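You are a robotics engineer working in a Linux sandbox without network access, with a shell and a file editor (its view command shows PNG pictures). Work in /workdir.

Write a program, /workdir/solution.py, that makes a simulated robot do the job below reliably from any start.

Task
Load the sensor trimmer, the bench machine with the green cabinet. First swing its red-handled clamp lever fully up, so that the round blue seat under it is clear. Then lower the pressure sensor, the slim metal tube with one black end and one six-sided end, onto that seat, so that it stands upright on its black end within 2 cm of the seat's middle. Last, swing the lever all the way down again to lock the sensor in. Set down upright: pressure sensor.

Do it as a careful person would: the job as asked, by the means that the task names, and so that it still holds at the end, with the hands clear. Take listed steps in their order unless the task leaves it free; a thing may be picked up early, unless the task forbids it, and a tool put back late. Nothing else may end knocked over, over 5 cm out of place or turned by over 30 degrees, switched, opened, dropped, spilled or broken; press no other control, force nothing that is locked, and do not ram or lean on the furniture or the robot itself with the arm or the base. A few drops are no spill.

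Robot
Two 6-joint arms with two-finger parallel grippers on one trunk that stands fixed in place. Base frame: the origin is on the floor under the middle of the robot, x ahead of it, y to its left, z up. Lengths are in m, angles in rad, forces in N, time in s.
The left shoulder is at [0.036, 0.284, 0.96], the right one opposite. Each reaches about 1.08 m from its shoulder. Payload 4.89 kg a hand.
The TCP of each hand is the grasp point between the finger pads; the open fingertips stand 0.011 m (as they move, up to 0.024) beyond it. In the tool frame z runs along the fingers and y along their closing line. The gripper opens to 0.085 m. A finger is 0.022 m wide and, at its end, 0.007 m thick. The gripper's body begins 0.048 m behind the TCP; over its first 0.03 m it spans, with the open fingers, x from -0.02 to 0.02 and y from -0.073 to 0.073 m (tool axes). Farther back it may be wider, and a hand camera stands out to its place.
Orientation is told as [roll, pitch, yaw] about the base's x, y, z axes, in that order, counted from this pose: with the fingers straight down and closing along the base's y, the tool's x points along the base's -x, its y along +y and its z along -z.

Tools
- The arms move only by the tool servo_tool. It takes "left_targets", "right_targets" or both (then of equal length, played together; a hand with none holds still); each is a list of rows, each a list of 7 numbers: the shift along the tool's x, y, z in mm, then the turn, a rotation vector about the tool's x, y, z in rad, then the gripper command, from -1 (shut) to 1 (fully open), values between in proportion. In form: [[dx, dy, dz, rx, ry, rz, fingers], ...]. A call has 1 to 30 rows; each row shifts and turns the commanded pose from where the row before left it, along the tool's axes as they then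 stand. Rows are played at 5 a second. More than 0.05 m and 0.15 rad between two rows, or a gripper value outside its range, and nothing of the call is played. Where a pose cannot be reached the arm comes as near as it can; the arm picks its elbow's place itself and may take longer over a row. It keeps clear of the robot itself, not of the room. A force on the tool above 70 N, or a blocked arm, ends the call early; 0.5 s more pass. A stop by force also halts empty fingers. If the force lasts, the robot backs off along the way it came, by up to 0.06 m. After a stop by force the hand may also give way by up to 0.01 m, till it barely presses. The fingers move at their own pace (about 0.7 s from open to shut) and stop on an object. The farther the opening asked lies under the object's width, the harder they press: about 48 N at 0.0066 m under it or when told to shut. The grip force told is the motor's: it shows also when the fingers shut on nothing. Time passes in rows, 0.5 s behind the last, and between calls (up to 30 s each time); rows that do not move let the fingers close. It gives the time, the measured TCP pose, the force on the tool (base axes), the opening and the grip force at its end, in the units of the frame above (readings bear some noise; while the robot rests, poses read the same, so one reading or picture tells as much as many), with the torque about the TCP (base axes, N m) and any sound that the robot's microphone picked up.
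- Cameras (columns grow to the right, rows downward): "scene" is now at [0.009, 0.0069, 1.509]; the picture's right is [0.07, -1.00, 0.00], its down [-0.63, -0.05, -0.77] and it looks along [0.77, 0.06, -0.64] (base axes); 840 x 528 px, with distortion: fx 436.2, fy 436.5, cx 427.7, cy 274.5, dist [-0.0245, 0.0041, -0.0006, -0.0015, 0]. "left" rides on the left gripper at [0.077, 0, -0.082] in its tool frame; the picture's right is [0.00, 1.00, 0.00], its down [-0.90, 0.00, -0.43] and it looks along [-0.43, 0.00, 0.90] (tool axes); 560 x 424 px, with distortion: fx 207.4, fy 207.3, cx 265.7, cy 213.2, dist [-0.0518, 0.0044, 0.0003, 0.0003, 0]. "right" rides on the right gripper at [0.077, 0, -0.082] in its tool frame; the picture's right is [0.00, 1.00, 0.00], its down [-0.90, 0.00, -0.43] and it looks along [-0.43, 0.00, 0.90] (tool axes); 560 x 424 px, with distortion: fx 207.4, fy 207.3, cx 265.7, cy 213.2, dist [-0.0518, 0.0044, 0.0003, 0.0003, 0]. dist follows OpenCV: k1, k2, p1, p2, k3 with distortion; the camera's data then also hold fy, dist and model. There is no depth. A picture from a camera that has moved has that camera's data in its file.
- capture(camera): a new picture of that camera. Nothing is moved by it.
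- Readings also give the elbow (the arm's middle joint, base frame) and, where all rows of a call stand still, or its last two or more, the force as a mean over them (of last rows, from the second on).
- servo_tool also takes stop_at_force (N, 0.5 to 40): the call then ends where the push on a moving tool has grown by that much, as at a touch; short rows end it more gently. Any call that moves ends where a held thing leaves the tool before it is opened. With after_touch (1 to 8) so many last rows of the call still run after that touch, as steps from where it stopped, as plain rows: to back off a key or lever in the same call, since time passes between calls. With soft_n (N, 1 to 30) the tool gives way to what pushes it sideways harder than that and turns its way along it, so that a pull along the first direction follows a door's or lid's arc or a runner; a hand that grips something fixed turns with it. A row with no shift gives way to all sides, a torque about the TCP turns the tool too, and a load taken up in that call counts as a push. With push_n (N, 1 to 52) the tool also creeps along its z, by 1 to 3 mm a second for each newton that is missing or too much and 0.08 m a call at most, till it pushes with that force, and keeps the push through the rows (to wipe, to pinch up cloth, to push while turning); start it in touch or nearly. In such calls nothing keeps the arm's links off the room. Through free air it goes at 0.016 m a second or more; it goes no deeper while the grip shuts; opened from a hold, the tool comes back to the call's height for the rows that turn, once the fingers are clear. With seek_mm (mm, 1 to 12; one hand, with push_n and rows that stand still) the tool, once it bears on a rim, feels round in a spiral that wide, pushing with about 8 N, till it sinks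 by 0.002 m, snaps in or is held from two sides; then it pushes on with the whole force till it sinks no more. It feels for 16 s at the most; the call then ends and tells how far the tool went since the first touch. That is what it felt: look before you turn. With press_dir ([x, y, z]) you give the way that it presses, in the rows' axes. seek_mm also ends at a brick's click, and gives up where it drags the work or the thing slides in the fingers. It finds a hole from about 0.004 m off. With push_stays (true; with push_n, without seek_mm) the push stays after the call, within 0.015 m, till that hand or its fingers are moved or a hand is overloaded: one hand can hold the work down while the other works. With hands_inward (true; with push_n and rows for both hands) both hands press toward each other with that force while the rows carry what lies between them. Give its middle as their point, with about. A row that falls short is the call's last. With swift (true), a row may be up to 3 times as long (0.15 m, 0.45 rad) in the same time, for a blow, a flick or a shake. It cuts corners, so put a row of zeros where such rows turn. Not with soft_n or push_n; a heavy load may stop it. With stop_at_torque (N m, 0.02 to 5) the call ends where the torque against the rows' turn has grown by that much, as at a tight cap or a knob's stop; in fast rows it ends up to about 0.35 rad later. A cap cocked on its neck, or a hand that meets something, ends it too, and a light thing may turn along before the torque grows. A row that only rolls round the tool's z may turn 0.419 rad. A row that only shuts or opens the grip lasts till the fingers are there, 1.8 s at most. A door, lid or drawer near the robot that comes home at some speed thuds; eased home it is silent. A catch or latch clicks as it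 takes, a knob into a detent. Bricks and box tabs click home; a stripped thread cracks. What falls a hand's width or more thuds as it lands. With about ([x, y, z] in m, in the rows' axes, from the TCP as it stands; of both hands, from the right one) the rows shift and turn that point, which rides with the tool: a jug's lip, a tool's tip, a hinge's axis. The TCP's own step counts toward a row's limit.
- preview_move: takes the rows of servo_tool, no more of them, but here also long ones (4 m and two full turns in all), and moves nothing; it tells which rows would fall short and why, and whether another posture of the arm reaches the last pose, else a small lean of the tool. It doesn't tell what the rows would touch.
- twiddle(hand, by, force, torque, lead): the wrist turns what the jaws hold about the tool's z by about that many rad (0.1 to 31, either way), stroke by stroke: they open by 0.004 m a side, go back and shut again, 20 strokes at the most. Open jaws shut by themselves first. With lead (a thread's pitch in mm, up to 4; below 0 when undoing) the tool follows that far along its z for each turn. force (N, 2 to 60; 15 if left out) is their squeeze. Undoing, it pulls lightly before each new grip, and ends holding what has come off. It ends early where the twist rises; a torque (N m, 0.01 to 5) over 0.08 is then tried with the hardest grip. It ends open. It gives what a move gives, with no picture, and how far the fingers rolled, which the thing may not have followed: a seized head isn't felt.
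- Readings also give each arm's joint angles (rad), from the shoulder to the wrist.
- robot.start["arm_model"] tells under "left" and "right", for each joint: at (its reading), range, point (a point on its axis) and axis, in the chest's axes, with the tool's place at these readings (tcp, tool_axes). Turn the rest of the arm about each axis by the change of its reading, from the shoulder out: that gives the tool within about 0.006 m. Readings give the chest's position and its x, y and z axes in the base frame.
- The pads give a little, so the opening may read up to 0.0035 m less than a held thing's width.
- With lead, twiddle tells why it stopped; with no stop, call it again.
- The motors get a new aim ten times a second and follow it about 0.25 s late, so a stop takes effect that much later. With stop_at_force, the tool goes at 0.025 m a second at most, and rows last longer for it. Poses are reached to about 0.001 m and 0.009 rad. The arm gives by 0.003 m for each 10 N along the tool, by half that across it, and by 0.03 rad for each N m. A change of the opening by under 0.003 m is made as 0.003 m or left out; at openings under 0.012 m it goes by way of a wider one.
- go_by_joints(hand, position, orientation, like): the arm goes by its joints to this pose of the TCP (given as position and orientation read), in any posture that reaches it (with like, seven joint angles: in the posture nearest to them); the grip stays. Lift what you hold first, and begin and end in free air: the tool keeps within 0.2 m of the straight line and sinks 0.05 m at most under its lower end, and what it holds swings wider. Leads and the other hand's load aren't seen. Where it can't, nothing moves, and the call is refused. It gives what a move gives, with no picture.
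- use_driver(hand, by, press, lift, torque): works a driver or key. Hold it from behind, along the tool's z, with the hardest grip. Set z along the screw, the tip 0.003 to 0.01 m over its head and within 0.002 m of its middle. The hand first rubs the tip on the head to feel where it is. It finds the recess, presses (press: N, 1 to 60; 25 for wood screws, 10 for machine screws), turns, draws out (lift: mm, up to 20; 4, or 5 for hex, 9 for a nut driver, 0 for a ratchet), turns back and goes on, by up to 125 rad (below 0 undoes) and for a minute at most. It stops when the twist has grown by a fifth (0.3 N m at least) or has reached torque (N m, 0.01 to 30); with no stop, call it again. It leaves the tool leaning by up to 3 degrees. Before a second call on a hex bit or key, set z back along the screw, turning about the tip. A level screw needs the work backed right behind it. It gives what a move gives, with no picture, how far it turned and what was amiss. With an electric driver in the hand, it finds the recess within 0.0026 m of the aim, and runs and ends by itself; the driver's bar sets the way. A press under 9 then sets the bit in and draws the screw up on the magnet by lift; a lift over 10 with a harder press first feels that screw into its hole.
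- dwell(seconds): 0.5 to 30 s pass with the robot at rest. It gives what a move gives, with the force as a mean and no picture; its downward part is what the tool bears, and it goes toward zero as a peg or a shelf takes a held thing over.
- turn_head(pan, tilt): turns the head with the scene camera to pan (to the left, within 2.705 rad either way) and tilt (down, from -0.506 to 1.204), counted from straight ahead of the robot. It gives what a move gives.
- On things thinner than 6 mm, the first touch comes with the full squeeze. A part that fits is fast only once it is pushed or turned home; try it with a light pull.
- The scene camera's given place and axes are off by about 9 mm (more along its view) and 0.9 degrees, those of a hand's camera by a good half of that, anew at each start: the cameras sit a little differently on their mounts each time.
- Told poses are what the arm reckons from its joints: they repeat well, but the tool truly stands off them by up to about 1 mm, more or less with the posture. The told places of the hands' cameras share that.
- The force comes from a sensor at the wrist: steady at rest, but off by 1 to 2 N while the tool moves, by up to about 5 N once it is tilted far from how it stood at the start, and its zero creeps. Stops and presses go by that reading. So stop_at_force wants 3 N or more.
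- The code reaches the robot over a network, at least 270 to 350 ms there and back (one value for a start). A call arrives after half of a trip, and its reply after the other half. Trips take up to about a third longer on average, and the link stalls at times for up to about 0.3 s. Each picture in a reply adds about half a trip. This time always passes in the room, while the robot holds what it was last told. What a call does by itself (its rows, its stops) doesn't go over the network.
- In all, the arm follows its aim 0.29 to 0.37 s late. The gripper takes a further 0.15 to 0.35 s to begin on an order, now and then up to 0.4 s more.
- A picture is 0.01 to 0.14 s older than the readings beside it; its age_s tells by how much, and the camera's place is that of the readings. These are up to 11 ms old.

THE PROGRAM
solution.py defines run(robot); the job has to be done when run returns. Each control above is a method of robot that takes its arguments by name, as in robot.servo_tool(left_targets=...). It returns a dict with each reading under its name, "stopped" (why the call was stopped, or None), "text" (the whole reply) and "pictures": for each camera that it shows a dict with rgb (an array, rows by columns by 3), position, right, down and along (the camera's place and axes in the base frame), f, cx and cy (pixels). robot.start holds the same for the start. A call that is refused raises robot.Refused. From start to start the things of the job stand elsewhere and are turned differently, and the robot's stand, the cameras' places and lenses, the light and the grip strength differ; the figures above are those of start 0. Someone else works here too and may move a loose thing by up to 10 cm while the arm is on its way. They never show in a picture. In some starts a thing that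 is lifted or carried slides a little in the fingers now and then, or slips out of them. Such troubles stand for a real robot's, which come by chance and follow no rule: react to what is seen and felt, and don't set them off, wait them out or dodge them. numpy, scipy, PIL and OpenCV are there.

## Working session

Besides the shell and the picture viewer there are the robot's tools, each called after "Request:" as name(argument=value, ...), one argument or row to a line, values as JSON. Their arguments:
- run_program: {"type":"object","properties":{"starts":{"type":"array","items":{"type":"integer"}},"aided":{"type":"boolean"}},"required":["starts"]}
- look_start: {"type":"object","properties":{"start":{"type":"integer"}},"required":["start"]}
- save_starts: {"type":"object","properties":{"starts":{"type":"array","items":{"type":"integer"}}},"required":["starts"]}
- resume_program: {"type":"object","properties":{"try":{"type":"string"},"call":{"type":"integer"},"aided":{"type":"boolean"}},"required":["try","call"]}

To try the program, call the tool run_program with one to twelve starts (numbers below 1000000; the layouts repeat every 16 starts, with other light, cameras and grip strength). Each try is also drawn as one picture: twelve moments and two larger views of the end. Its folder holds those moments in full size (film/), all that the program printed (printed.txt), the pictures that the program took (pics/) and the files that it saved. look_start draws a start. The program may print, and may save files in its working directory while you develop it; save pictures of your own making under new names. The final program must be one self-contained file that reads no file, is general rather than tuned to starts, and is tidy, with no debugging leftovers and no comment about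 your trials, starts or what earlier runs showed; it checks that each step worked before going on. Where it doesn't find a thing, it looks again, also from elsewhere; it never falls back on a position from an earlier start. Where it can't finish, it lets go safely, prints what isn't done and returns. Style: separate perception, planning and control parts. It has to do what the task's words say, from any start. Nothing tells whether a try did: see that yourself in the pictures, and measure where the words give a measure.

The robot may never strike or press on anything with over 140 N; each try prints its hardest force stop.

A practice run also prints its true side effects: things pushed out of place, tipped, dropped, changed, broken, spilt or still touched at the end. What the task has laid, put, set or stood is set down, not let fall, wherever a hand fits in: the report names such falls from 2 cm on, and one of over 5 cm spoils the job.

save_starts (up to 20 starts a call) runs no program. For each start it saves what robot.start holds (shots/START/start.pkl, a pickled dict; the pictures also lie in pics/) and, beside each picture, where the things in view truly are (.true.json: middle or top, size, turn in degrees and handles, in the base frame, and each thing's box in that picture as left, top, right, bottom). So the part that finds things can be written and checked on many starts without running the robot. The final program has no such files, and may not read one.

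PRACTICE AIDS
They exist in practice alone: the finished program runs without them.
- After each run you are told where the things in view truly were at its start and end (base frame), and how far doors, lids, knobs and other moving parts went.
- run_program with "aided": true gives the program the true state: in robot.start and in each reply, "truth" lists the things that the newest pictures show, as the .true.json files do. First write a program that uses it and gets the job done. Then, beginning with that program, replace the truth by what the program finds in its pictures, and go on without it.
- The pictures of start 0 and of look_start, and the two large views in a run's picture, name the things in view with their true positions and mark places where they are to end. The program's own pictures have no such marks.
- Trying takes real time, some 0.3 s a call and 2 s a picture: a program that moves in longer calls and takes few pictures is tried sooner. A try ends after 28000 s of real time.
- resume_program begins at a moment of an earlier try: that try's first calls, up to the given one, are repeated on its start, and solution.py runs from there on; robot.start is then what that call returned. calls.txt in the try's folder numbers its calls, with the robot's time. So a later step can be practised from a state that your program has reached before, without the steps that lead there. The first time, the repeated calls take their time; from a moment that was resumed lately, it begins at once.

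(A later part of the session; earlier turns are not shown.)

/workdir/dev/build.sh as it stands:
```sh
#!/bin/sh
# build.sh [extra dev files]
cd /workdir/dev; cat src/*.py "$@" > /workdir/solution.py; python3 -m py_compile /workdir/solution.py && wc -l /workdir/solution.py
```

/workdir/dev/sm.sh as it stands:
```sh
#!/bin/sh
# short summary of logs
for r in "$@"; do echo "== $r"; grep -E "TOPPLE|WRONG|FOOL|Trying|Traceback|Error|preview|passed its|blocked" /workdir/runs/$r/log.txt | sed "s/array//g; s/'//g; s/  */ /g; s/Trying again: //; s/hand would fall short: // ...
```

```bash
cd /workdir; for r in runs/018_*; do echo "$r: $(cat $r/printed.txt | tr '\n' ' ' | cut -c1-200)"; done; head -c 600 runs/018_start213/calls.txt; echo; grep -c . runs/018_start213/calls.txt; ls runs/018_start213 runs/018_start213/pics | head -20; grep -il "left the tool" runs/01[78]*/calls.txt
```

```text
runs/018_start208: Done: the sensor stands on the seat and the lever is down. 
runs/018_start209: Done: the sensor stands on the seat and the lever is down. 
runs/018_start210: Done: the sensor stands on the seat and the lever is down. 
runs/018_start211: Done: the sensor stands on the seat and the lever is down. 
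runs/018_start212: Done: the sensor stands on the seat and the lever is down. 
runs/018_start213: Done: the sensor stands on the seat and the lever is down. 
runs/018_start214: Done: the sensor stands on the seat and the lever is down. 
runs/018_start215: Done: the sensor stands on the seat and the lever is down. 
1 3.9 s servo_tool
2 4.3 s preview_move
3 7.5 s servo_tool
4 7.9 s capture
5 10.1 s preview_move
6 12.7 s servo_tool
7 13.0 s capture
8 13.5 s preview_move
9 16.6 s servo_tool
10 16.9 s capture
11 17.4 s preview_move
12 20.2 s servo_tool
13 20.6 s capture
14 21.1 s preview_move
15 24.1 s servo_tool
16 24.4 s capture
17 25.0 s preview_move
18 28.0 s servo_tool
19 28.4 s capture
20 28.9 s preview_move
21 31.8 s servo_tool
22 32.1 s capture
23 45.9 s preview_move
24 48.0 s servo_tool
25 52.3 s servo_tool
26 54.7 s servo_tool
27 57.9 s servo_tool
28 60.4 s servo_tool
29 63.4 s servo_tool
30 66.0 s
222
runs/018_start213:
calls.txt
film
film.png
pics
printed.txt
solution.py

runs/018_start213/pics:
000_left.json
000_left.png
000_right.json
000_right.png
000_scene.json
000_scene.png
005_right.json
005_right.png
009_right.json
009_right.png
012_right.json
```

```bash
cd /workdir/dev; ./build.sh spy.py
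```

```text
1638 /workdir/solution.py
```

Request:
run_program(
  starts=[6,14,17,40,41,42,43,44,45,46],
  aided=true,
)

```text
start 6: the program ran to its end; ended at 233 s after 153 calls; force stops 0; side effects: none; picture: runs/019_start6/film.png
truly, at the start (base frame, m): sensor trimmer clamp lever middle [0.866, -0.034, 0.947], turned to -0.0 degrees (shut 0.0, open 88.0); pressure sensor middle [0.614, -0.282, 0.853], turned 4.0 degrees; sensor trimmer nest top [0.89, -0.034, 0.85], turned 0.0 degrees
truly, at the end (base frame, m): sensor trimmer clamp lever middle [0.866, -0.034, 0.948], turned to 0.2 degrees (shut 0.0, open 88.0); pressure sensor middle [0.889, -0.033, 0.883], turned -24.0 degrees; sensor trimmer nest top [0.89, -0.034, 0.85], turned 0.0 degrees
truly, parts that move: sensor trimmer clamp lever turns from 0 (shut) to 88 (open) degrees: -0 at the start, -0 to 88 on the way, 0.2 at the end; capacitor meter start button slides from 0 (shut) to 5 (open) mm: -0 at the start, -0 to -0 on the way, -0 at the end; capacitor meter discharge button slides from 0 (shut) to 5 (open) mm: -0 at the start, -0 to -0 on the way, -0 at the end; sensor trimmer start button slides from 0 (shut) to 5 (open) mm: -0 at the start, -0 to -0 on the way, -0 at the end; sensor trimmer trim switch turns from 0 (shut) to 90 (open) degrees: 0 at the start, 0 to 0 on the way, 0 at the end; sensor trimmer power switch turns from 0 (shut) to 90 (open) degrees: -0 at the start, -0 to -0 on the way, -0 at the end; capacitor meter power switch turns from 0 (shut) to 90 (open) degrees: -0 at the start, -0 to -0 on the way, -0 at the end; electrical bench sensors drawer slides from 0 (shut) to 363 (open) mm: 0 at the start, 0 to 0 on the way, 0 at the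 end
Done: the sensor stands on the seat and the lever is down.

start 14: the program ran to its end; ended at 217 s after 127 calls; force stops 0; side effects: none; picture: runs/019_start14/film.png
truly, at the start (base frame, m): sensor trimmer clamp lever middle [0.816, 0.016, 0.947], turned to -0.0 degrees (shut 0.0, open 88.0); pressure sensor middle [0.64, -0.113, 0.853], turned -22.0 degrees; sensor trimmer nest top [0.84, 0.016, 0.85], turned 0.0 degrees; motor capacitor middle [0.59, 0.26, 0.86], turned -90.0 degrees; motor capacitor middle [0.59, 0.33, 0.86], turned -90.0 degrees
truly, at the end (base frame, m): sensor trimmer clamp lever middle [0.816, 0.016, 0.948], turned to 0.2 degrees (shut 0.0, open 88.0); pressure sensor middle [0.837, 0.016, 0.883], turned -22.0 degrees; sensor trimmer nest top [0.84, 0.016, 0.85], turned 0.0 degrees; tray for passed parts middle [0.69, -0.52, 0.845], turned -90.0 degrees; motor capacitor middle [0.59, 0.33, 0.86], turned -90.0 degrees
truly, parts that move: sensor trimmer clamp lever turns from 0 (shut) to 88 (open) degrees: -0 at the start, -0 to 88 on the way, 0.2 at the end; capacitor meter start button slides from 0 (shut) to 5 (open) mm: -0 at the start, -0 to -0 on the way, -0 at the end; capacitor meter discharge button slides from 0 (shut) to 5 (open) mm: -0 at the start, -0 to -0 on the way, -0 at the end; sensor trimmer start button slides from 0 (shut) to 5 (open) mm: -0 at the start, -0 to -0 on the way, -0 at the end; sensor trimmer trim switch turns from 0 (shut) to 90 (open) degrees: 0 at the start, 0 to 0 on the way, 0 at the end; sensor trimmer power switch turns from 0 (shut) to 90 (open) degrees: -0 at the start, -0 to -0 on the way, -0 at the end; capacitor meter power switch turns from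 0 (shut) to 90 (open) degrees: -0 at the start, -0 to -0 on the way, -0 at the end; electrical bench sensors drawer slides from 0 (shut) to 363 (open) mm: 0 at the start, 0 to 0 on the way, 0 at the end
Done: the sensor stands on the seat and the lever is down.

start 17: the program ran to its end; ended at 217 s after 133 calls; force stops 0; side effects: none; picture: runs/019_start17/film.png
truly, at the start (base frame, m): sensor trimmer clamp lever middle [0.866, 0.016, 0.947], turned to -0.0 degrees (shut 0.0, open 88.0); pressure sensor middle [0.645, -0.185, 0.853], turned 103.0 degrees; sensor trimmer nest top [0.89, 0.016, 0.85], turned 0.0 degrees
truly, at the end (base frame, m): sensor trimmer clamp lever middle [0.866, 0.016, 0.948], turned to 0.2 degrees (shut 0.0, open 88.0); pressure sensor middle [0.891, 0.014, 0.883], turned 112.0 degrees; sensor trimmer nest top [0.89, 0.016, 0.85], turned 0.0 degrees; motor capacitor middle [0.64, 0.482, 0.86], turned -90.0 degrees; motor capacitor middle [0.64, 0.552, 0.86], turned -90.0 degrees; tray for passed parts middle [0.74, -0.52, 0.845], turned -90.0 degrees
truly, parts that move: sensor trimmer clamp lever turns from 0 (shut) to 88 (open) degrees: -0 at the start, -0 to 88 on the way, 0.2 at the end; capacitor meter start button slides from 0 (shut) to 5 (open) mm: -0 at the start, -0 to -0 on the way, -0 at the end; capacitor meter discharge button slides from 0 (shut) to 5 (open) mm: -0 at the start, -0 to -0 on the way, -0 at the end; sensor trimmer start button slides from 0 (shut) to 5 (open) mm: -0 at the start, -0 to -0 on the way, -0 at the end; sensor trimmer trim switch turns from 0 (shut) to 90 (open) degrees: 0 at the start, 0 to 0 on the way, 0 at the end; sensor trimmer power switch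 turns from 0 (shut) to 90 (open) degrees: -0 at the start, -0 to -0 on the way, -0 at the end; capacitor meter power switch turns from 0 (shut) to 90 (open) degrees: -0 at the start, -0 to -0 on the way, -0 at the end; electrical bench sensors drawer slides from 0 (shut) to 363 (open) mm: 0 at the start, 0 to 0 on the way, 0 at the end
Done: the sensor stands on the seat and the lever is down.

start 40: the program ran to its end; ended at 214 s after 137 calls; force stops 0; side effects: none; picture: runs/019_start40/film.png
truly, at the start (base frame, m): sensor trimmer clamp lever middle [0.866, 0.016, 0.947], turned to -0.0 degrees (shut 0.0, open 88.0); pressure sensor middle [0.683, -0.16, 0.853], turned 39.0 degrees; sensor trimmer nest top [0.89, 0.016, 0.85], turned 0.0 degrees
truly, at the end (base frame, m): sensor trimmer clamp lever middle [0.866, 0.016, 0.948], turned to 0.2 degrees (shut 0.0, open 88.0); pressure sensor middle [0.889, 0.017, 0.883], turned 38.0 degrees; sensor trimmer nest top [0.89, 0.016, 0.85], turned 0.0 degrees; tray for passed parts middle [0.74, -0.52, 0.845], turned -90.0 degrees
truly, parts that move: sensor trimmer clamp lever turns from 0 (shut) to 88 (open) degrees: -0 at the start, -0 to 88 on the way, 0.2 at the end; capacitor meter start button slides from 0 (shut) to 5 (open) mm: -0 at the start, -0 to -0 on the way, -0 at the end; capacitor meter discharge button slides from 0 (shut) to 5 (open) mm: -0 at the start, -0 to -0 on the way, -0 at the end; sensor trimmer start button slides from 0 (shut) to 5 (open) mm: -0 at the start, -0 to -0 on the way, -0 at the end; sensor trimmer trim switch turns from 0 (shut) to 90 (open) degrees: 0 at the start, 0 to 0 on the way, 0 at the end; sensor trimmer power switch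 turns from 0 (shut) to 90 (open) degrees: -0 at the start, -0 to -0 on the way, -0 at the end; capacitor meter power switch turns from 0 (shut) to 90 (open) degrees: -0 at the start, -0 to -0 on the way, -0 at the end; electrical bench sensors drawer slides from 0 (shut) to 363 (open) mm: 0 at the start, 0 to 0 on the way, 0 at the end
Done: the sensor stands on the seat and the lever is down.

start 41: the program ran to its end; ended at 215 s after 131 calls; force stops 0; side effects: none; picture: runs/019_start41/film.png
truly, at the start (base frame, m): sensor trimmer clamp lever middle [0.816, 0.066, 0.947], turned to -0.0 degrees (shut 0.0, open 88.0); pressure sensor middle [0.538, 0.193, 0.853], turned 63.0 degrees; sensor trimmer nest top [0.84, 0.066, 0.85], turned 0.0 degrees
truly, at the end (base frame, m): sensor trimmer clamp lever middle [0.816, 0.066, 0.948], turned to 0.2 degrees (shut 0.0, open 88.0); pressure sensor middle [0.844, 0.065, 0.883], turned 66.0 degrees; sensor trimmer nest top [0.84, 0.066, 0.85], turned 0.0 degrees; motor capacitor middle [0.622, 0.48, 0.86], turned -90.0 degrees; motor capacitor middle [0.622, 0.55, 0.86], turned -90.0 degrees; capacitor meter discharge button middle [0.73, 0.41, 0.849], slid to -0.0 (shut 0.0, open 0.005); capacitor meter start button middle [0.73, 0.345, 0.849], slid to -0.0 (shut 0.0, open 0.005)
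truly, parts that move: sensor trimmer clamp lever turns from 0 (shut) to 88 (open) degrees: -0 at the start, -0 to 88 on the way, 0.2 at the end; capacitor meter start button slides from 0 (shut) to 5 (open) mm: -0 at the start, -0 to -0 on the way, -0 at the end; capacitor meter discharge button slides from 0 (shut) to 5 (open) mm: -0 at the start, -0 to -0 on the way, -0 at the end; sensor trimmer start button slides from 0 (shut) to 5 (open) mm: -0 at the start, -0 to -0 on the way, -0 at the end; sensor trimmer trim switch turns from 0 (shut) to 90 (open) degrees: 0 at the start, 0 to 0 on the way, 0 at the end; sensor trimmer power switch turns from 0 (shut) to 90 (open) degrees: -0 at the start, -0 to -0 on the way, -0 at the end; capacitor meter power switch turns from 0 (shut) to 90 (open) degrees: -0 at the start, -0 to -0 on the way, -0 at the end
Done: the sensor stands on the seat and the lever is down.

start 42: the program ran to its end; ended at 205 s after 129 calls; force stops 0; side effects: none; picture: runs/019_start42/film.png
truly, at the start (base frame, m): sensor trimmer clamp lever middle [0.816, 0.066, 0.947], turned to -0.0 degrees (shut 0.0, open 88.0); pressure sensor middle [0.638, -0.094, 0.853], turned 155.0 degrees; sensor trimmer nest top [0.84, 0.066, 0.85], turned 0.0 degrees
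truly, at the end (base frame, m): sensor trimmer clamp lever middle [0.816, 0.066, 0.948], turned to 0.1 degrees (shut 0.0, open 88.0); pressure sensor middle [0.842, 0.067, 0.883], turned 156.0 degrees; sensor trimmer nest top [0.84, 0.066, 0.85], turned 0.0 degrees; motor capacitor middle [0.59, 0.47, 0.86], turned -90.0 degrees; motor capacitor middle [0.59, 0.4, 0.86], turned -90.0 degrees; capacitor meter discharge button middle [0.73, 0.41, 0.849], slid to -0.0 (shut 0.0, open 0.005); capacitor meter start button middle [0.73, 0.345, 0.849], slid to -0.0 (shut 0.0, open 0.005)
truly, parts that move: sensor trimmer clamp lever turns from 0 (shut) to 88 (open) degrees: -0 at the start, -0 to 88 on the way, 0.1 at the end; capacitor meter start button slides from 0 (shut) to 5 (open) mm: -0 at the start, -0 to -0 on the way, -0 at the end; capacitor meter discharge button slides from 0 (shut) to 5 (open) mm: -0 at the start, -0 to -0 on the way, -0 at the end; sensor trimmer start button slides from 0 (shut) to 5 (open) mm: -0 at the start, -0 to -0 on the way, -0 at the end; sensor trimmer trim switch turns from 0 (shut) to 90 (open) degrees: 0 at the start, 0 to 0 on the way, 0 at the end; sensor trimmer power switch turns from 0 (shut) to 90 (open) degrees: -0 at the start, -0 to -0 on the way, -0 at the end; capacitor meter power switch turns from 0 (shut) to 90 (open) degrees: -0 at the start, -0 to -0 on the way, -0 at the end; electrical bench sensors drawer slides from 0 (shut) to 363 (open) mm: 0 at the start, 0 to 0 on the way, 0 at the end
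Done: the sensor stands on the seat and the lever is down.

start 43: the program ran to its end; ended at 229 s after 144 calls; force stops 0; side effects: none; picture: runs/019_start43/film.png
truly, at the start (base frame, m): sensor trimmer clamp lever middle [0.866, 0.066, 0.947], turned to -0.0 degrees (shut 0.0, open 88.0); pressure sensor middle [0.602, -0.168, 0.853], turned -24.0 degrees; sensor trimmer nest top [0.89, 0.066, 0.85], turned 0.0 degrees
truly, at the end (base frame, m): sensor trimmer clamp lever middle [0.866, 0.066, 0.948], turned to 0.2 degrees (shut 0.0, open 88.0); pressure sensor middle [0.89, 0.067, 0.883], turned -24.0 degrees; sensor trimmer nest top [0.89, 0.066, 0.85], turned 0.0 degrees; motor capacitor middle [0.64, 0.41, 0.86], turned -90.0 degrees; motor capacitor middle [0.64, 0.34, 0.86], turned -90.0 degrees
truly, parts that move: sensor trimmer clamp lever turns from 0 (shut) to 88 (open) degrees: -0 at the start, -0 to 88 on the way, 0.2 at the end; capacitor meter start button slides from 0 (shut) to 5 (open) mm: -0 at the start, -0 to -0 on the way, -0 at the end; capacitor meter discharge button slides from 0 (shut) to 5 (open) mm: -0 at the start, -0 to -0 on the way, -0 at the end; sensor trimmer start button slides from 0 (shut) to 5 (open) mm: -0 at the start, -0 to -0 on the way, -0 at the end; sensor trimmer trim switch turns from 0 (shut) to 90 (open) degrees: 0 at the start, 0 to 0 on the way, 0 at the end; sensor trimmer power switch turns from 0 (shut) to 90 (open) degrees: -0 at the start, -0 to -0 on the way, -0 at the end; capacitor meter power switch turns from 0 (shut) to 90 (open) degrees: 0 at the start, 0 to 0 on the way, 0 at the end; electrical bench sensors drawer slides from 0 (shut) to 363 (open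) mm: 0 at the start, 0 to 0 on the way, 0 at the end
Done: the sensor stands on the seat and the lever is down.

start 44: the program ran to its end; ended at 208 s after 112 calls; force stops 0; side effects: none; picture: runs/019_start44/film.png
truly, at the start (base frame, m): sensor trimmer clamp lever middle [0.816, 0.066, 0.947], turned to -0.0 degrees (shut 0.0, open 88.0); pressure sensor middle [0.536, -0.008, 0.853], turned 163.0 degrees; sensor trimmer nest top [0.84, 0.066, 0.85], turned 0.0 degrees
truly, at the end (base frame, m): sensor trimmer clamp lever middle [0.816, 0.066, 0.948], turned to 0.2 degrees (shut 0.0, open 88.0); pressure sensor middle [0.843, 0.066, 0.883], turned 161.0 degrees; sensor trimmer nest top [0.84, 0.066, 0.85], turned 0.0 degrees; motor capacitor middle [0.59, 0.539, 0.86], turned -90.0 degrees; motor capacitor middle [0.59, 0.609, 0.86], turned -90.0 degrees; capacitor meter discharge button middle [0.73, 0.41, 0.849], slid to -0.0 (shut 0.0, open 0.005); capacitor meter start button middle [0.73, 0.345, 0.849], slid to -0.0 (shut 0.0, open 0.005)
truly, parts that move: sensor trimmer clamp lever turns from 0 (shut) to 88 (open) degrees: -0 at the start, -0 to 88 on the way, 0.2 at the end; capacitor meter start button slides from 0 (shut) to 5 (open) mm: -0 at the start, -0 to -0 on the way, -0 at the end; capacitor meter discharge button slides from 0 (shut) to 5 (open) mm: -0 at the start, -0 to -0 on the way, -0 at the end; sensor trimmer start button slides from 0 (shut) to 5 (open) mm: -0 at the start, -0 to -0 on the way, -0 at the end; sensor trimmer trim switch turns from 0 (shut) to 90 (open) degrees: 0 at the start, 0 to 0 on the way, 0 at the end; sensor trimmer power switch turns from 0 (shut) to 90 (open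) degrees: -0 at the start, -0 to -0 on the way, -0 at the end; capacitor meter power switch turns from 0 (shut) to 90 (open) degrees: -0 at the start, -0 to -0 on the way, -0 at the end
Done: the sensor stands on the seat and the lever is down.

start 45: the program ran to its end; ended at 202 s after 110 calls; force stops 0; side effects: none; picture: runs/019_start45/film.png
truly, at the start (base frame, m): sensor trimmer clamp lever middle [0.866, -0.034, 0.947], turned to -0.0 degrees (shut 0.0, open 88.0); pressure sensor middle [0.615, -0.095, 0.853], turned 0.0 degrees; sensor trimmer nest top [0.89, -0.034, 0.85], turned 0.0 degrees
truly, at the end (base frame, m): sensor trimmer clamp lever middle [0.866, -0.034, 0.947], turned to 0.0 degrees (shut 0.0, open 88.0); pressure sensor middle [0.89, -0.036, 0.883], turned -1.0 degrees; sensor trimmer nest top [0.89, -0.034, 0.85], turned 0.0 degrees
truly, parts that move: sensor trimmer clamp lever turns from 0 (shut) to 88 (open) degrees: -0 at the start, -0 to 88 on the way, 0 at the end; capacitor meter start button slides from 0 (shut) to 5 (open) mm: -0 at the start, -0 to -0 on the way, -0 at the end; capacitor meter discharge button slides from 0 (shut) to 5 (open) mm: -0 at the start, -0 to -0 on the way, -0 at the end; sensor trimmer start button slides from 0 (shut) to 5 (open) mm: -0 at the start, -0 to -0 on the way, -0 at the end; sensor trimmer trim switch turns from 0 (shut) to 90 (open) degrees: 0 at the start, 0 to 0 on the way, 0 at the end; sensor trimmer power switch turns from 0 (shut) to 90 (open) degrees: -0 at the start, -0 to -0 on the way, -0 at the end; capacitor meter power switch turns from 0 (shut) to 90 (open) degrees: -0 at the start, -0 to -0 on the way, -0 at the end
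Done: the sensor stands on the seat and the lever is down.

start 46: the program ran to its end; ended at 216 s after 132 calls; force stops 0; side effects: none; picture: runs/019_start46/film.png
truly, at the start (base frame, m): sensor trimmer clamp lever middle [0.816, 0.016, 0.947], turned to -0.0 degrees (shut 0.0, open 88.0); pressure sensor middle [0.64, -0.113, 0.853], turned -22.0 degrees; sensor trimmer nest top [0.84, 0.016, 0.85], turned 0.0 degrees
truly, at the end (base frame, m): sensor trimmer clamp lever middle [0.816, 0.016, 0.948], turned to 0.2 degrees (shut 0.0, open 88.0); pressure sensor middle [0.841, 0.014, 0.883], turned -22.0 degrees; sensor trimmer nest top [0.84, 0.016, 0.85], turned 0.0 degrees; tray for passed parts middle [0.69, -0.52, 0.845], turned -90.0 degrees
truly, parts that move: sensor trimmer clamp lever turns from 0 (shut) to 88 (open) degrees: -0 at the start, -0 to 88 on the way, 0.2 at the end; capacitor meter start button slides from 0 (shut) to 5 (open) mm: -0 at the start, -0 to -0 on the way, -0 at the end; capacitor meter discharge button slides from 0 (shut) to 5 (open) mm: -0 at the start, -0 to -0 on the way, -0 at the end; sensor trimmer start button slides from 0 (shut) to 5 (open) mm: -0 at the start, -0 to -0 on the way, -0 at the end; sensor trimmer trim switch turns from 0 (shut) to 90 (open) degrees: 0 at the start, 0 to 0 on the way, 0 at the end; sensor trimmer power switch turns from 0 (shut) to 90 (open) degrees: -0 at the start, -0 to -0 on the way, -0 at the end; capacitor meter power switch turns from 0 (shut) to 90 (open) degrees: -0 at the start, -0 to -0 on the way, -0 at the end; electrical bench sensors drawer slides from 0 (shut) to 363 (open) mm: 0 at the start, 0 to 0 on the way, 0 at the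 end
Done: the sensor stands on the seat and the lever is down.
```

```bash
cd /workdir/dev; ./build.sh; N=10 ./sm.sh $(cd ../runs; ls -d 019_*)
```

```text
1577 /workdir/solution.py
== 019_start14
== 019_start17
== 019_start40
== 019_start41
== 019_start42
== 019_start43
== 019_start44
== 019_start45
== 019_start46
== 019_start6
```

```bash
cd /workdir; for r in runs/019_*; do echo "$r: $(grep fit_held $r/log.txt | sed "s/.*score \([-0-9.]*\)', 'grip at \([-0-9.]*\)', 'lean \([-0-9.]*\)'.*/\2\/\3(\1)/" | tr '\n' ' ') takes $(grep -c 'take/set_gap' $r/log.txt)"; done; for r in runs/01[78]_*; do echo -n "$(basename $r | cut -c10-):$(grep -c capture $r/calls.txt) "; done
```

```text
runs/019_start14: 35.6/32.9(6.30) 35.3/34.4(6.70) 35.8/34.9(6.27) 37.6/32.9(7.71) 37.6/32.9(7.62) 37.8/33.4(7.60) 37.6/33.4(6.60)  takes 1
runs/019_start17: 35.7/35.0(7.14) 35.4/34.0(7.12) 35.9/34.0(6.89) 35.6/34.0(7.15) 35.6/34.5(7.26) 35.9/34.5(7.31) 35.9/34.5(6.83)  takes 1
runs/019_start40: 35.3/34.0(6.98) 35.6/35.0(7.29) 35.3/34.5(6.72) 35.3/34.5(7.32) 35.1/34.5(7.65) 35.6/34.5(7.68) 35.3/34.0(7.61) 35.6/34.5(7.38)  takes 1
runs/019_start41: 35.3/34.1(6.99) 34.7/33.1(6.25) 34.8/33.6(6.99) 35.3/33.6(7.64) 35.2/33.1(7.47) 35.1/34.1(6.95)  takes 1
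runs/019_start42: 36.0/33.6(6.32) 36.0/34.1(6.58) 36.0/34.6(6.83) 36.6/35.6(7.39) 36.5/34.6(7.33) 36.3/34.6(7.17) 36.0/34.6(6.73)  takes 1
runs/019_start43: 34.9/32.9(7.60) 34.7/32.9(7.49) 34.7/33.9(6.80) 34.7/32.9(6.94) 34.7/33.4(7.66) 34.9/33.4(7.61) 34.9/33.4(7.43) 34.7/33.4(6.86)  takes 1
runs/019_start44: 34.2/34.7(7.62) 34.3/35.7(7.69) 34.2/34.7(6.76) 34.3/35.7(7.73) 34.3/35.2(7.68) 34.0/33.7(7.22) 34.3/36.2(6.97)  takes 1
runs/019_start45: 33.9/33.9(7.30) 34.7/33.4(6.84) 35.1/32.9(7.31) 34.6/32.4(7.21) 35.1/34.4(7.00)  takes 1
runs/019_start46: 34.6/33.0(6.60) 34.9/33.0(7.04) 34.2/36.5(5.77) 34.4/34.0(7.64) 34.7/33.5(7.57) 34.9/33.5(7.50) 34.7/34.0(6.93)  takes 1
runs/019_start6: 44.4/36.1(7.76) 43.8/34.1(7.25) 44.3/34.6(7.29) 44.3/35.6(6.96) 44.3/36.1(7.76) 43.8/34.6(7.69) 44.6/35.6(7.50) 44.8/35.6(7.09)  takes 1
200:22 201:21 202:21 203:22 204:21 205:19 206:22 207:21 208:21 209:27 210:25 211:22 212:19 213:34 214:22 215:21 
```

```bash
cd /workdir; for r in runs/009_* runs/010_* runs/012_start19 runs/014_*; do echo "$r $(grep -m1 '^CARRY_HEIGHT' $r/solution.py | cut -c1-22) drops: $(grep -c 'left the' $r/log.txt) $(grep -m1 'left the' $r/log.txt | sed 's/  */ /g; s/F \[[^]]*\]//; s/): the held.*|/|/' | cut -c1-110)"; done
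```

```text
runs/009_start14 CARRY_HEIGHT = 0.020   drops: 0 
runs/009_start15 CARRY_HEIGHT = 0.020   drops: 1 47 104s carry/carry_to/feel 4 [666.9 67.1 912.9]  gap 0.0 : the held thing left the tool; the commanded p | L 
runs/009_start3 CARRY_HEIGHT = 0.020   drops: 1 68 144s carry/carry_to/feel 17 [723.2 10.9 896.2]  gap 0.0 | L 88.0 S [-245. -65. -17.] 90
runs/009_start6 CARRY_HEIGHT = 0.020   drops: 0 
runs/010_start17 CARRY_HEIGHT = 0.020   drops: 4 46 106s load/carry 18 [ 699.1 -142.1 929.4]  gap 0.0 | L 88.0 S [-282. -202. -18.] 90
runs/010_start18 CARRY_HEIGHT = 0.020   drops: 0 
runs/012_start19 CARRY_HEIGHT = 0.020   drops: 4 68 146s load/feel 30 [830.2 83.7 895.7]  gap 45.5 : the held thing left the tool; the commanded p | L 88.0 S [
runs/014_start27 CARRY_HEIGHT = 0.020   drops: 6 110 143s carry 16 [685.2 -80.6 908.3]  gap 0.0 : the held thing left the tool; the commanded p | L 88.0 S [-26
runs/014_start28 CARRY_HEIGHT = 0.020   drops: 2 100 180s feel 30 [629.6 68.4 879.3]  gap 0.0 : the held thing left the tool; the commanded p | L 88.0 S [-209.
runs/014_start29 CARRY_HEIGHT = 0.020   drops: 0 
runs/014_start30 CARRY_HEIGHT = 0.020   drops: 2 118 211s feel 30 [737.4 -70. 913. ]  gap 0.0 d| L 88.0 S [-93. -98. 4.] 90
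```

```bash
cd /workdir; for r in runs/019_* runs/01[56]_*; do echo "$r: $(sed '/take\/set_gap/,$d' $r/log.txt | grep -o ' S \[.*' | tr -d ' S' | uniq | tr '\n' ' ' | cut -c1-120) | $(grep -c 'inspect/go' $r/log.txt) looks"; done; cd dev; ./build.sh spy.py topple.py
```

```text
runs/019_start14: [-200.-129.3.]0  | 2 looks
runs/019_start17: [-245.-201.3.]0  | 2 looks
runs/019_start40: [-207.-176.3.]0  | 2 looks
runs/019_start41: [-302.127.3.]0  | 2 looks
runs/019_start42: [-202.-160.3.]0  | 2 looks
runs/019_start43: [-288.-234.3.]0  | 2 looks
runs/019_start44: [-304.-74.3.]0  | 2 looks
runs/019_start45: [-275.-61.3.]0  | 2 looks
runs/019_start46: [-200.-129.3.]0  | 2 looks
runs/019_start6: [-276.-248.3.]0  | 2 looks
runs/015_start31: [-186.1.3.]0  | 2 looks
runs/015_start34: [-247.33.3.]0  | 3 looks
runs/016_start31: [-186.1.3.]0  | 4 looks
1689 /workdir/solution.py
```

Request:
run_program(
  starts=[3,15,32,33,37,39],
  aided=true,
)

```text
start 3: the program ran to its end; ended at 673 s after 368 calls; force stops 0; side effects: none; picture: runs/020_start3/film.png
truly, at the start (base frame, m): sensor trimmer clamp lever middle [0.866, 0.066, 0.947], turned to -0.0 degrees (shut 0.0, open 88.0); pressure sensor middle [0.611, -0.162, 0.853], turned 108.0 degrees; sensor trimmer nest top [0.89, 0.066, 0.85], turned 0.0 degrees
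truly, at the end (base frame, m): sensor trimmer clamp lever middle [0.866, 0.066, 0.948], turned to 0.1 degrees (shut 0.0, open 88.0); pressure sensor middle [0.892, 0.066, 0.883], turned -99.0 degrees; sensor trimmer nest top [0.89, 0.066, 0.85], turned 0.0 degrees; motor capacitor middle [0.64, 0.454, 0.86], turned -90.0 degrees; motor capacitor middle [0.64, 0.384, 0.86], turned -90.0 degrees
truly, parts that move: sensor trimmer clamp lever turns from 0 (shut) to 88 (open) degrees: -0 at the start, -0 to 88 on the way, 0.1 at the end; capacitor meter start button slides from 0 (shut) to 5 (open) mm: -0 at the start, -0 to -0 on the way, -0 at the end; capacitor meter discharge button slides from 0 (shut) to 5 (open) mm: -0 at the start, -0 to -0 on the way, -0 at the end; sensor trimmer start button slides from 0 (shut) to 5 (open) mm: -0 at the start, -0 to -0 on the way, -0 at the end; sensor trimmer trim switch turns from 0 (shut) to 90 (open) degrees: 0 at the start, 0 to 0 on the way, 0 at the end; sensor trimmer power switch turns from 0 (shut) to 90 (open) degrees: -0 at the start, -0 to -0 on the way, -0 at the end; capacitor meter power switch turns from 0 (shut) to 90 (open) degrees: -0 at the start, -0 to -0 on the way, -0 at the end; electrical bench sensors drawer slides from 0 (shut) to 363 (open) mm: 0 at the start, 0 to 0 on the way, 0 at the end
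Done: the sensor stands on the seat and the lever is down.

start 15: the program ran to its end; ended at 552 s after 303 calls; force stops 0; side effects: none; picture: runs/020_start15/film.png
truly, at the start (base frame, m): sensor trimmer clamp lever middle [0.866, 0.066, 0.947], turned to -0.0 degrees (shut 0.0, open 88.0); pressure sensor middle [0.704, 0.067, 0.853], turned 109.0 degrees; sensor trimmer nest top [0.89, 0.066, 0.85], turned 0.0 degrees
truly, at the end (base frame, m): sensor trimmer clamp lever middle [0.866, 0.066, 0.948], turned to 0.2 degrees (shut 0.0, open 88.0); pressure sensor middle [0.893, 0.065, 0.883], turned 23.0 degrees; sensor trimmer nest top [0.89, 0.066, 0.85], turned 0.0 degrees; motor capacitor middle [0.64, 0.405, 0.86], turned -90.0 degrees; motor capacitor middle [0.64, 0.335, 0.86], turned -90.0 degrees
truly, parts that move: sensor trimmer clamp lever turns from 0 (shut) to 88 (open) degrees: -0 at the start, -0 to 88 on the way, 0.2 at the end; capacitor meter start button slides from 0 (shut) to 5 (open) mm: -0 at the start, -0 to -0 on the way, -0 at the end; capacitor meter discharge button slides from 0 (shut) to 5 (open) mm: -0 at the start, -0 to -0 on the way, -0 at the end; sensor trimmer start button slides from 0 (shut) to 5 (open) mm: -0 at the start, -0 to -0 on the way, -0 at the end; sensor trimmer trim switch turns from 0 (shut) to 90 (open) degrees: 0 at the start, 0 to 0 on the way, 0 at the end; sensor trimmer power switch turns from 0 (shut) to 90 (open) degrees: -0 at the start, -0 to -0 on the way, -0 at the end; capacitor meter power switch turns from 0 (shut) to 90 (open) degrees: -0 at the start, -0 to -0 on the way, -0 at the end; electrical bench sensors drawer slides from 0 (shut) to 363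 (open) mm: 0 at the start, 0 to 0 on the way, 0 at the end
Done: the sensor stands on the seat and the lever is down.

start 32: the program ran to its end; ended at 533 s after 293 calls; force stops 0; side effects: none; picture: runs/020_start32/film.png
truly, at the start (base frame, m): sensor trimmer clamp lever middle [0.816, -0.034, 0.947], turned to -0.0 degrees (shut 0.0, open 88.0); pressure sensor middle [0.583, 0.172, 0.853], turned -113.0 degrees; sensor trimmer nest top [0.84, -0.034, 0.85], turned 0.0 degrees
truly, at the end (base frame, m): sensor trimmer clamp lever middle [0.816, -0.034, 0.948], turned to 0.2 degrees (shut 0.0, open 88.0); pressure sensor middle [0.835, -0.032, 0.883], turned -158.0 degrees; sensor trimmer nest top [0.84, -0.034, 0.85], turned 0.0 degrees; tray for passed parts middle [0.69, -0.57, 0.845], turned -90.0 degrees; motor capacitor middle [0.552, 0.45, 0.86], turned -90.0 degrees; motor capacitor middle [0.552, 0.38, 0.86], turned -90.0 degrees
truly, parts that move: sensor trimmer clamp lever turns from 0 (shut) to 88 (open) degrees: -0 at the start, -0 to 88 on the way, 0.2 at the end; capacitor meter start button slides from 0 (shut) to 5 (open) mm: -0 at the start, -0 to -0 on the way, -0 at the end; capacitor meter discharge button slides from 0 (shut) to 5 (open) mm: -0 at the start, -0 to -0 on the way, -0 at the end; sensor trimmer start button slides from 0 (shut) to 5 (open) mm: -0 at the start, -0 to -0 on the way, -0 at the end; sensor trimmer trim switch turns from 0 (shut) to 90 (open) degrees: 0 at the start, 0 to 0 on the way, 0 at the end; sensor trimmer power switch turns from 0 (shut) to 90 (open) degrees: -0 at the start, -0 to -0 on the way, -0 at the end; capacitor meter power switch turns from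 0 (shut) to 90 (open) degrees: -0 at the start, -0 to -0 on the way, -0 at the end; electrical bench capacitors drawer slides from 0 (shut) to 363 (open) mm: 0 at the start, 0 to 0 on the way, 0 at the end
Done: the sensor stands on the seat and the lever is down.

start 33: the program ran to its end; ended at 428 s after 244 calls; force stops 0; side effects: none; picture: runs/020_start33/film.png
truly, at the start (base frame, m): sensor trimmer clamp lever middle [0.866, 0.016, 0.947], turned to -0.0 degrees (shut 0.0, open 88.0); pressure sensor middle [0.645, -0.185, 0.853], turned 103.0 degrees; sensor trimmer nest top [0.89, 0.016, 0.85], turned 0.0 degrees
truly, at the end (base frame, m): sensor trimmer clamp lever middle [0.866, 0.016, 0.948], turned to 0.2 degrees (shut 0.0, open 88.0); pressure sensor middle [0.889, 0.016, 0.883], turned -6.0 degrees; sensor trimmer nest top [0.89, 0.016, 0.85], turned 0.0 degrees; tray for passed parts middle [0.74, -0.52, 0.845], turned -90.0 degrees
truly, parts that move: sensor trimmer clamp lever turns from 0 (shut) to 88 (open) degrees: -0 at the start, -0 to 88 on the way, 0.2 at the end; capacitor meter start button slides from 0 (shut) to 5 (open) mm: -0 at the start, -0 to -0 on the way, -0 at the end; capacitor meter discharge button slides from 0 (shut) to 5 (open) mm: -0 at the start, -0 to -0 on the way, -0 at the end; sensor trimmer start button slides from 0 (shut) to 5 (open) mm: -0 at the start, -0 to -0 on the way, -0 at the end; sensor trimmer trim switch turns from 0 (shut) to 90 (open) degrees: 0 at the start, 0 to 0 on the way, 0 at the end; sensor trimmer power switch turns from 0 (shut) to 90 (open) degrees: -0 at the start, -0 to -0 on the way, -0 at the end; capacitor meter power switch turns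 from 0 (shut) to 90 (open) degrees: -0 at the start, -0 to -0 on the way, -0 at the end; electrical bench sensors drawer slides from 0 (shut) to 363 (open) mm: 0 at the start, 0 to 0 on the way, 0 at the end
Done: the sensor stands on the seat and the lever is down.

start 37: the program ran to its end; ended at 764 s after 452 calls; force stops 0; side effects: none; picture: runs/020_start37/film.png
truly, at the start (base frame, m): sensor trimmer clamp lever middle [0.816, 0.016, 0.947], turned to -0.0 degrees (shut 0.0, open 88.0); pressure sensor middle [0.568, -0.341, 0.853], turned 172.0 degrees; sensor trimmer nest top [0.84, 0.016, 0.85], turned 0.0 degrees
truly, at the end (base frame, m): sensor trimmer clamp lever middle [0.816, 0.016, 0.948], turned to 0.2 degrees (shut 0.0, open 88.0); pressure sensor middle [0.84, 0.016, 0.883], turned -66.0 degrees; sensor trimmer nest top [0.84, 0.016, 0.85], turned 0.0 degrees; tray for passed parts middle [0.69, -0.52, 0.845], turned -90.0 degrees; motor capacitor middle [0.59, 0.385, 0.86], turned -90.0 degrees
truly, parts that move: sensor trimmer clamp lever turns from 0 (shut) to 88 (open) degrees: -0 at the start, -0 to 88 on the way, 0.2 at the end; capacitor meter start button slides from 0 (shut) to 5 (open) mm: -0 at the start, -0 to -0 on the way, -0 at the end; capacitor meter discharge button slides from 0 (shut) to 5 (open) mm: -0 at the start, -0 to -0 on the way, -0 at the end; sensor trimmer start button slides from 0 (shut) to 5 (open) mm: -0 at the start, -0 to -0 on the way, -0 at the end; sensor trimmer trim switch turns from 0 (shut) to 90 (open) degrees: 0 at the start, 0 to 0 on the way, 0 at the end; sensor trimmer power switch turns from 0 (shut) to 90 (open) degrees: -0 at the start,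 -0 to -0 on the way, -0 at the end; capacitor meter power switch turns from 0 (shut) to 90 (open) degrees: -0 at the start, -0 to -0 on the way, -0 at the end; electrical bench sensors drawer slides from 0 (shut) to 363 (open) mm: 0 at the start, 0 to 0 on the way, 0 at the end
Done: the sensor stands on the seat and the lever is down.

start 39: the program ran to its end; ended at 471 s after 290 calls; force stops 0; side effects: none; picture: runs/020_start39/film.png
truly, at the start (base frame, m): sensor trimmer clamp lever middle [0.866, 0.016, 0.947], turned to -0.0 degrees (shut 0.0, open 88.0); pressure sensor middle [0.615, -0.202, 0.853], turned 55.0 degrees; sensor trimmer nest top [0.89, 0.016, 0.85], turned 0.0 degrees
truly, at the end (base frame, m): sensor trimmer clamp lever middle [0.866, 0.016, 0.948], turned to 0.2 degrees (shut 0.0, open 88.0); pressure sensor middle [0.89, 0.016, 0.883], turned 68.0 degrees; sensor trimmer nest top [0.89, 0.016, 0.85], turned 0.0 degrees; tray for passed parts middle [0.74, -0.52, 0.845], turned -90.0 degrees
truly, parts that move: sensor trimmer clamp lever turns from 0 (shut) to 88 (open) degrees: -0 at the start, -0 to 88 on the way, 0.2 at the end; capacitor meter start button slides from 0 (shut) to 5 (open) mm: -0 at the start, -0 to -0 on the way, -0 at the end; capacitor meter discharge button slides from 0 (shut) to 5 (open) mm: -0 at the start, -0 to -0 on the way, -0 at the end; sensor trimmer start button slides from 0 (shut) to 5 (open) mm: -0 at the start, -0 to -0 on the way, -0 at the end; sensor trimmer trim switch turns from 0 (shut) to 90 (open) degrees: 0 at the start, 0 to 0 on the way, 0 at the end; sensor trimmer power switch turns from 0 (shut) to 90 (open) degrees: -0 at the start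, -0 to -0 on the way, -0 at the end; capacitor meter power switch turns from 0 (shut) to 90 (open) degrees: -0 at the start, -0 to -0 on the way, -0 at the end; electrical bench sensors drawer slides from 0 (shut) to 363 (open) mm: 0 at the start, 0 to 0 on the way, 0 at the end
Done: the sensor stands on the seat and the lever is down.
```

```bash
cd /workdir/dev; ./build.sh; N=14 ./sm.sh $(cd ../runs; ls -d 020_*) | grep -v "TOPPLE\|on purpose"
```

```text
1577 /workdir/solution.py
== 020_start15
FOOL [ 3.9 42.4 0. ]
the sensor is no longer where it was.
      3 the sensor is not in the fingers.
== 020_start3
FOOL [12.9 67.7 0. ]
the sensor is no longer where it was.
      2 the sensor is not in the fingers.
      2 the sensor is not in the fingers.
== 020_start32
FOOL [ -0.8 -83.6 0. ]
the sensor is no longer where it was.
== 020_start33
FOOL [ 0.9 85.5 0. ]
the sensor is no longer where it was.
WRONG [ 1.5 -1.2 -1.1] 0.5182005633713465
== 020_start37
FOOL [-12.1 -49.1 0. ]
the sensor is no longer where it was.
the sensor is not in the fingers.
      2 the sensor is not in the fingers.
the sensor is not in the fingers.
== 020_start39
FOOL [ 21. -80. 0.]
the sensor is no longer where it was.
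```

```bash
cd /workdir; cmp solution.py dev/old/solution_v2.py && cmp solution.py runs/018_start215/solution.py && echo same; grep -n -i "truth\|open(\|pickle\|debug\|todo\|trial\|start [0-9]" solution.py; grep -n "print(" solution.py; awk 'length>120' solution.py | wc -l; grep -n '#' solution.py | grep -v '# ---' | grep -v '^[0-9]*:    ( ' | cut -c1-130 | head -40
```

```text
same
1485:                print(f"Trying again: {trouble}.")
1511:                print(f"Trying again: {trouble}.")
1572:        print("Done: the sensor stands on the seat and the lever is down.")
1574:        print(f"Stopped: {trouble}. Not done: {'; '.join(job.undone) or 'take the hand further back'}.")
0
20:# Shapes of the things
25:# The trimmer, in its own axes: origin in the middle of the seat's top, x toward the cabinet.
35:CONTROLS = np.array([                                     # boxes as (low corner, high corner)
36:    [[-0.012, -0.248, -0.008], [0.032, -0.204, 0.022]],   # the trim knob
37:    [[-0.128, -0.259, -0.008], [-0.092, -0.223, 0.008]]])  # the start button
40:    [[0.043, -0.021, -0.008], [0.090, 0.021, 0.120]],     # the lever's post
41:    [[0.075, -0.055, -0.008], [0.190, 0.055, 0.060]],     # the leads behind it
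42:    [[0.160, -0.274, -0.008], [0.450, 0.082, 0.220]]])    # the cabinet with its switch
43:NEIGHBOURS = np.array([                                   # room left for the machines beside it
46:LOOSE_TOP = BENCH_TOP + 0.09                              # of the loose things on the bench
48:# The sensor's parts as (from, to, radius), along its axis from the black end.
56:# The hand, in tool axes.
59:WRIST_RADIUS = 0.075     # of balls round the arm's wrist joints
224:# Perception
444:TRIMMER_SEEN = 0.25  # the least score of a part of the trimmer that counts as seen
555:SIGHT_RANGE = 0.50                                        # beyond it the sensor is too small in a hand's picture
556:ABSENT, POSSIBLE, LIKELY, CERTAIN = -5.0, -2.0, 1.0, 5.0  # log odds that a picture shows the sensor
557:# What each of SensorSigns.cues adds to those odds, for a standing and for a lying sensor.
580:    (-16.3, -17.3),   # (the log odds with no cue at all)
582:# What SensorSigns.edges and SensorSigns.bands count for between the fingers, and the sum that is to be trusted.
752:    # On a screw or on the rim of the seat it can stand askew.
773:        # A black end with a sheen on it is not dark: try the best pose the other way round as well.
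827:# Planning
830:SAFE_HEIGHT = 0.11       # of the TCP over the seat, where the fingers pass over all loose things
831:CARRY_HEIGHT = 0.020     # of the sensor's foot over what it crosses
832:STAND_OFF = 0.10         # before a grip, along the fingers
833:LEVER_GRIP = 0.152       # from the pivot
834:GRIP_YAWS = np.array([0.0, -20.0, 20.0, -40.0, 40.0, -65.0, 65.0])  # from the trimmer's, the most wanted first
835:# Lever strokes as (from, to, lean + lever angle): the hand turns with the lever and regrips between them.
837:# Grips on a lying sensor as (where along it, the hand's yaws from its heading, width, opening).
840:# Camera places in the trimmer's axes as (x, y, z, lean, yaw); the first three are high ones.
1126:# Control
1367:# The job
```

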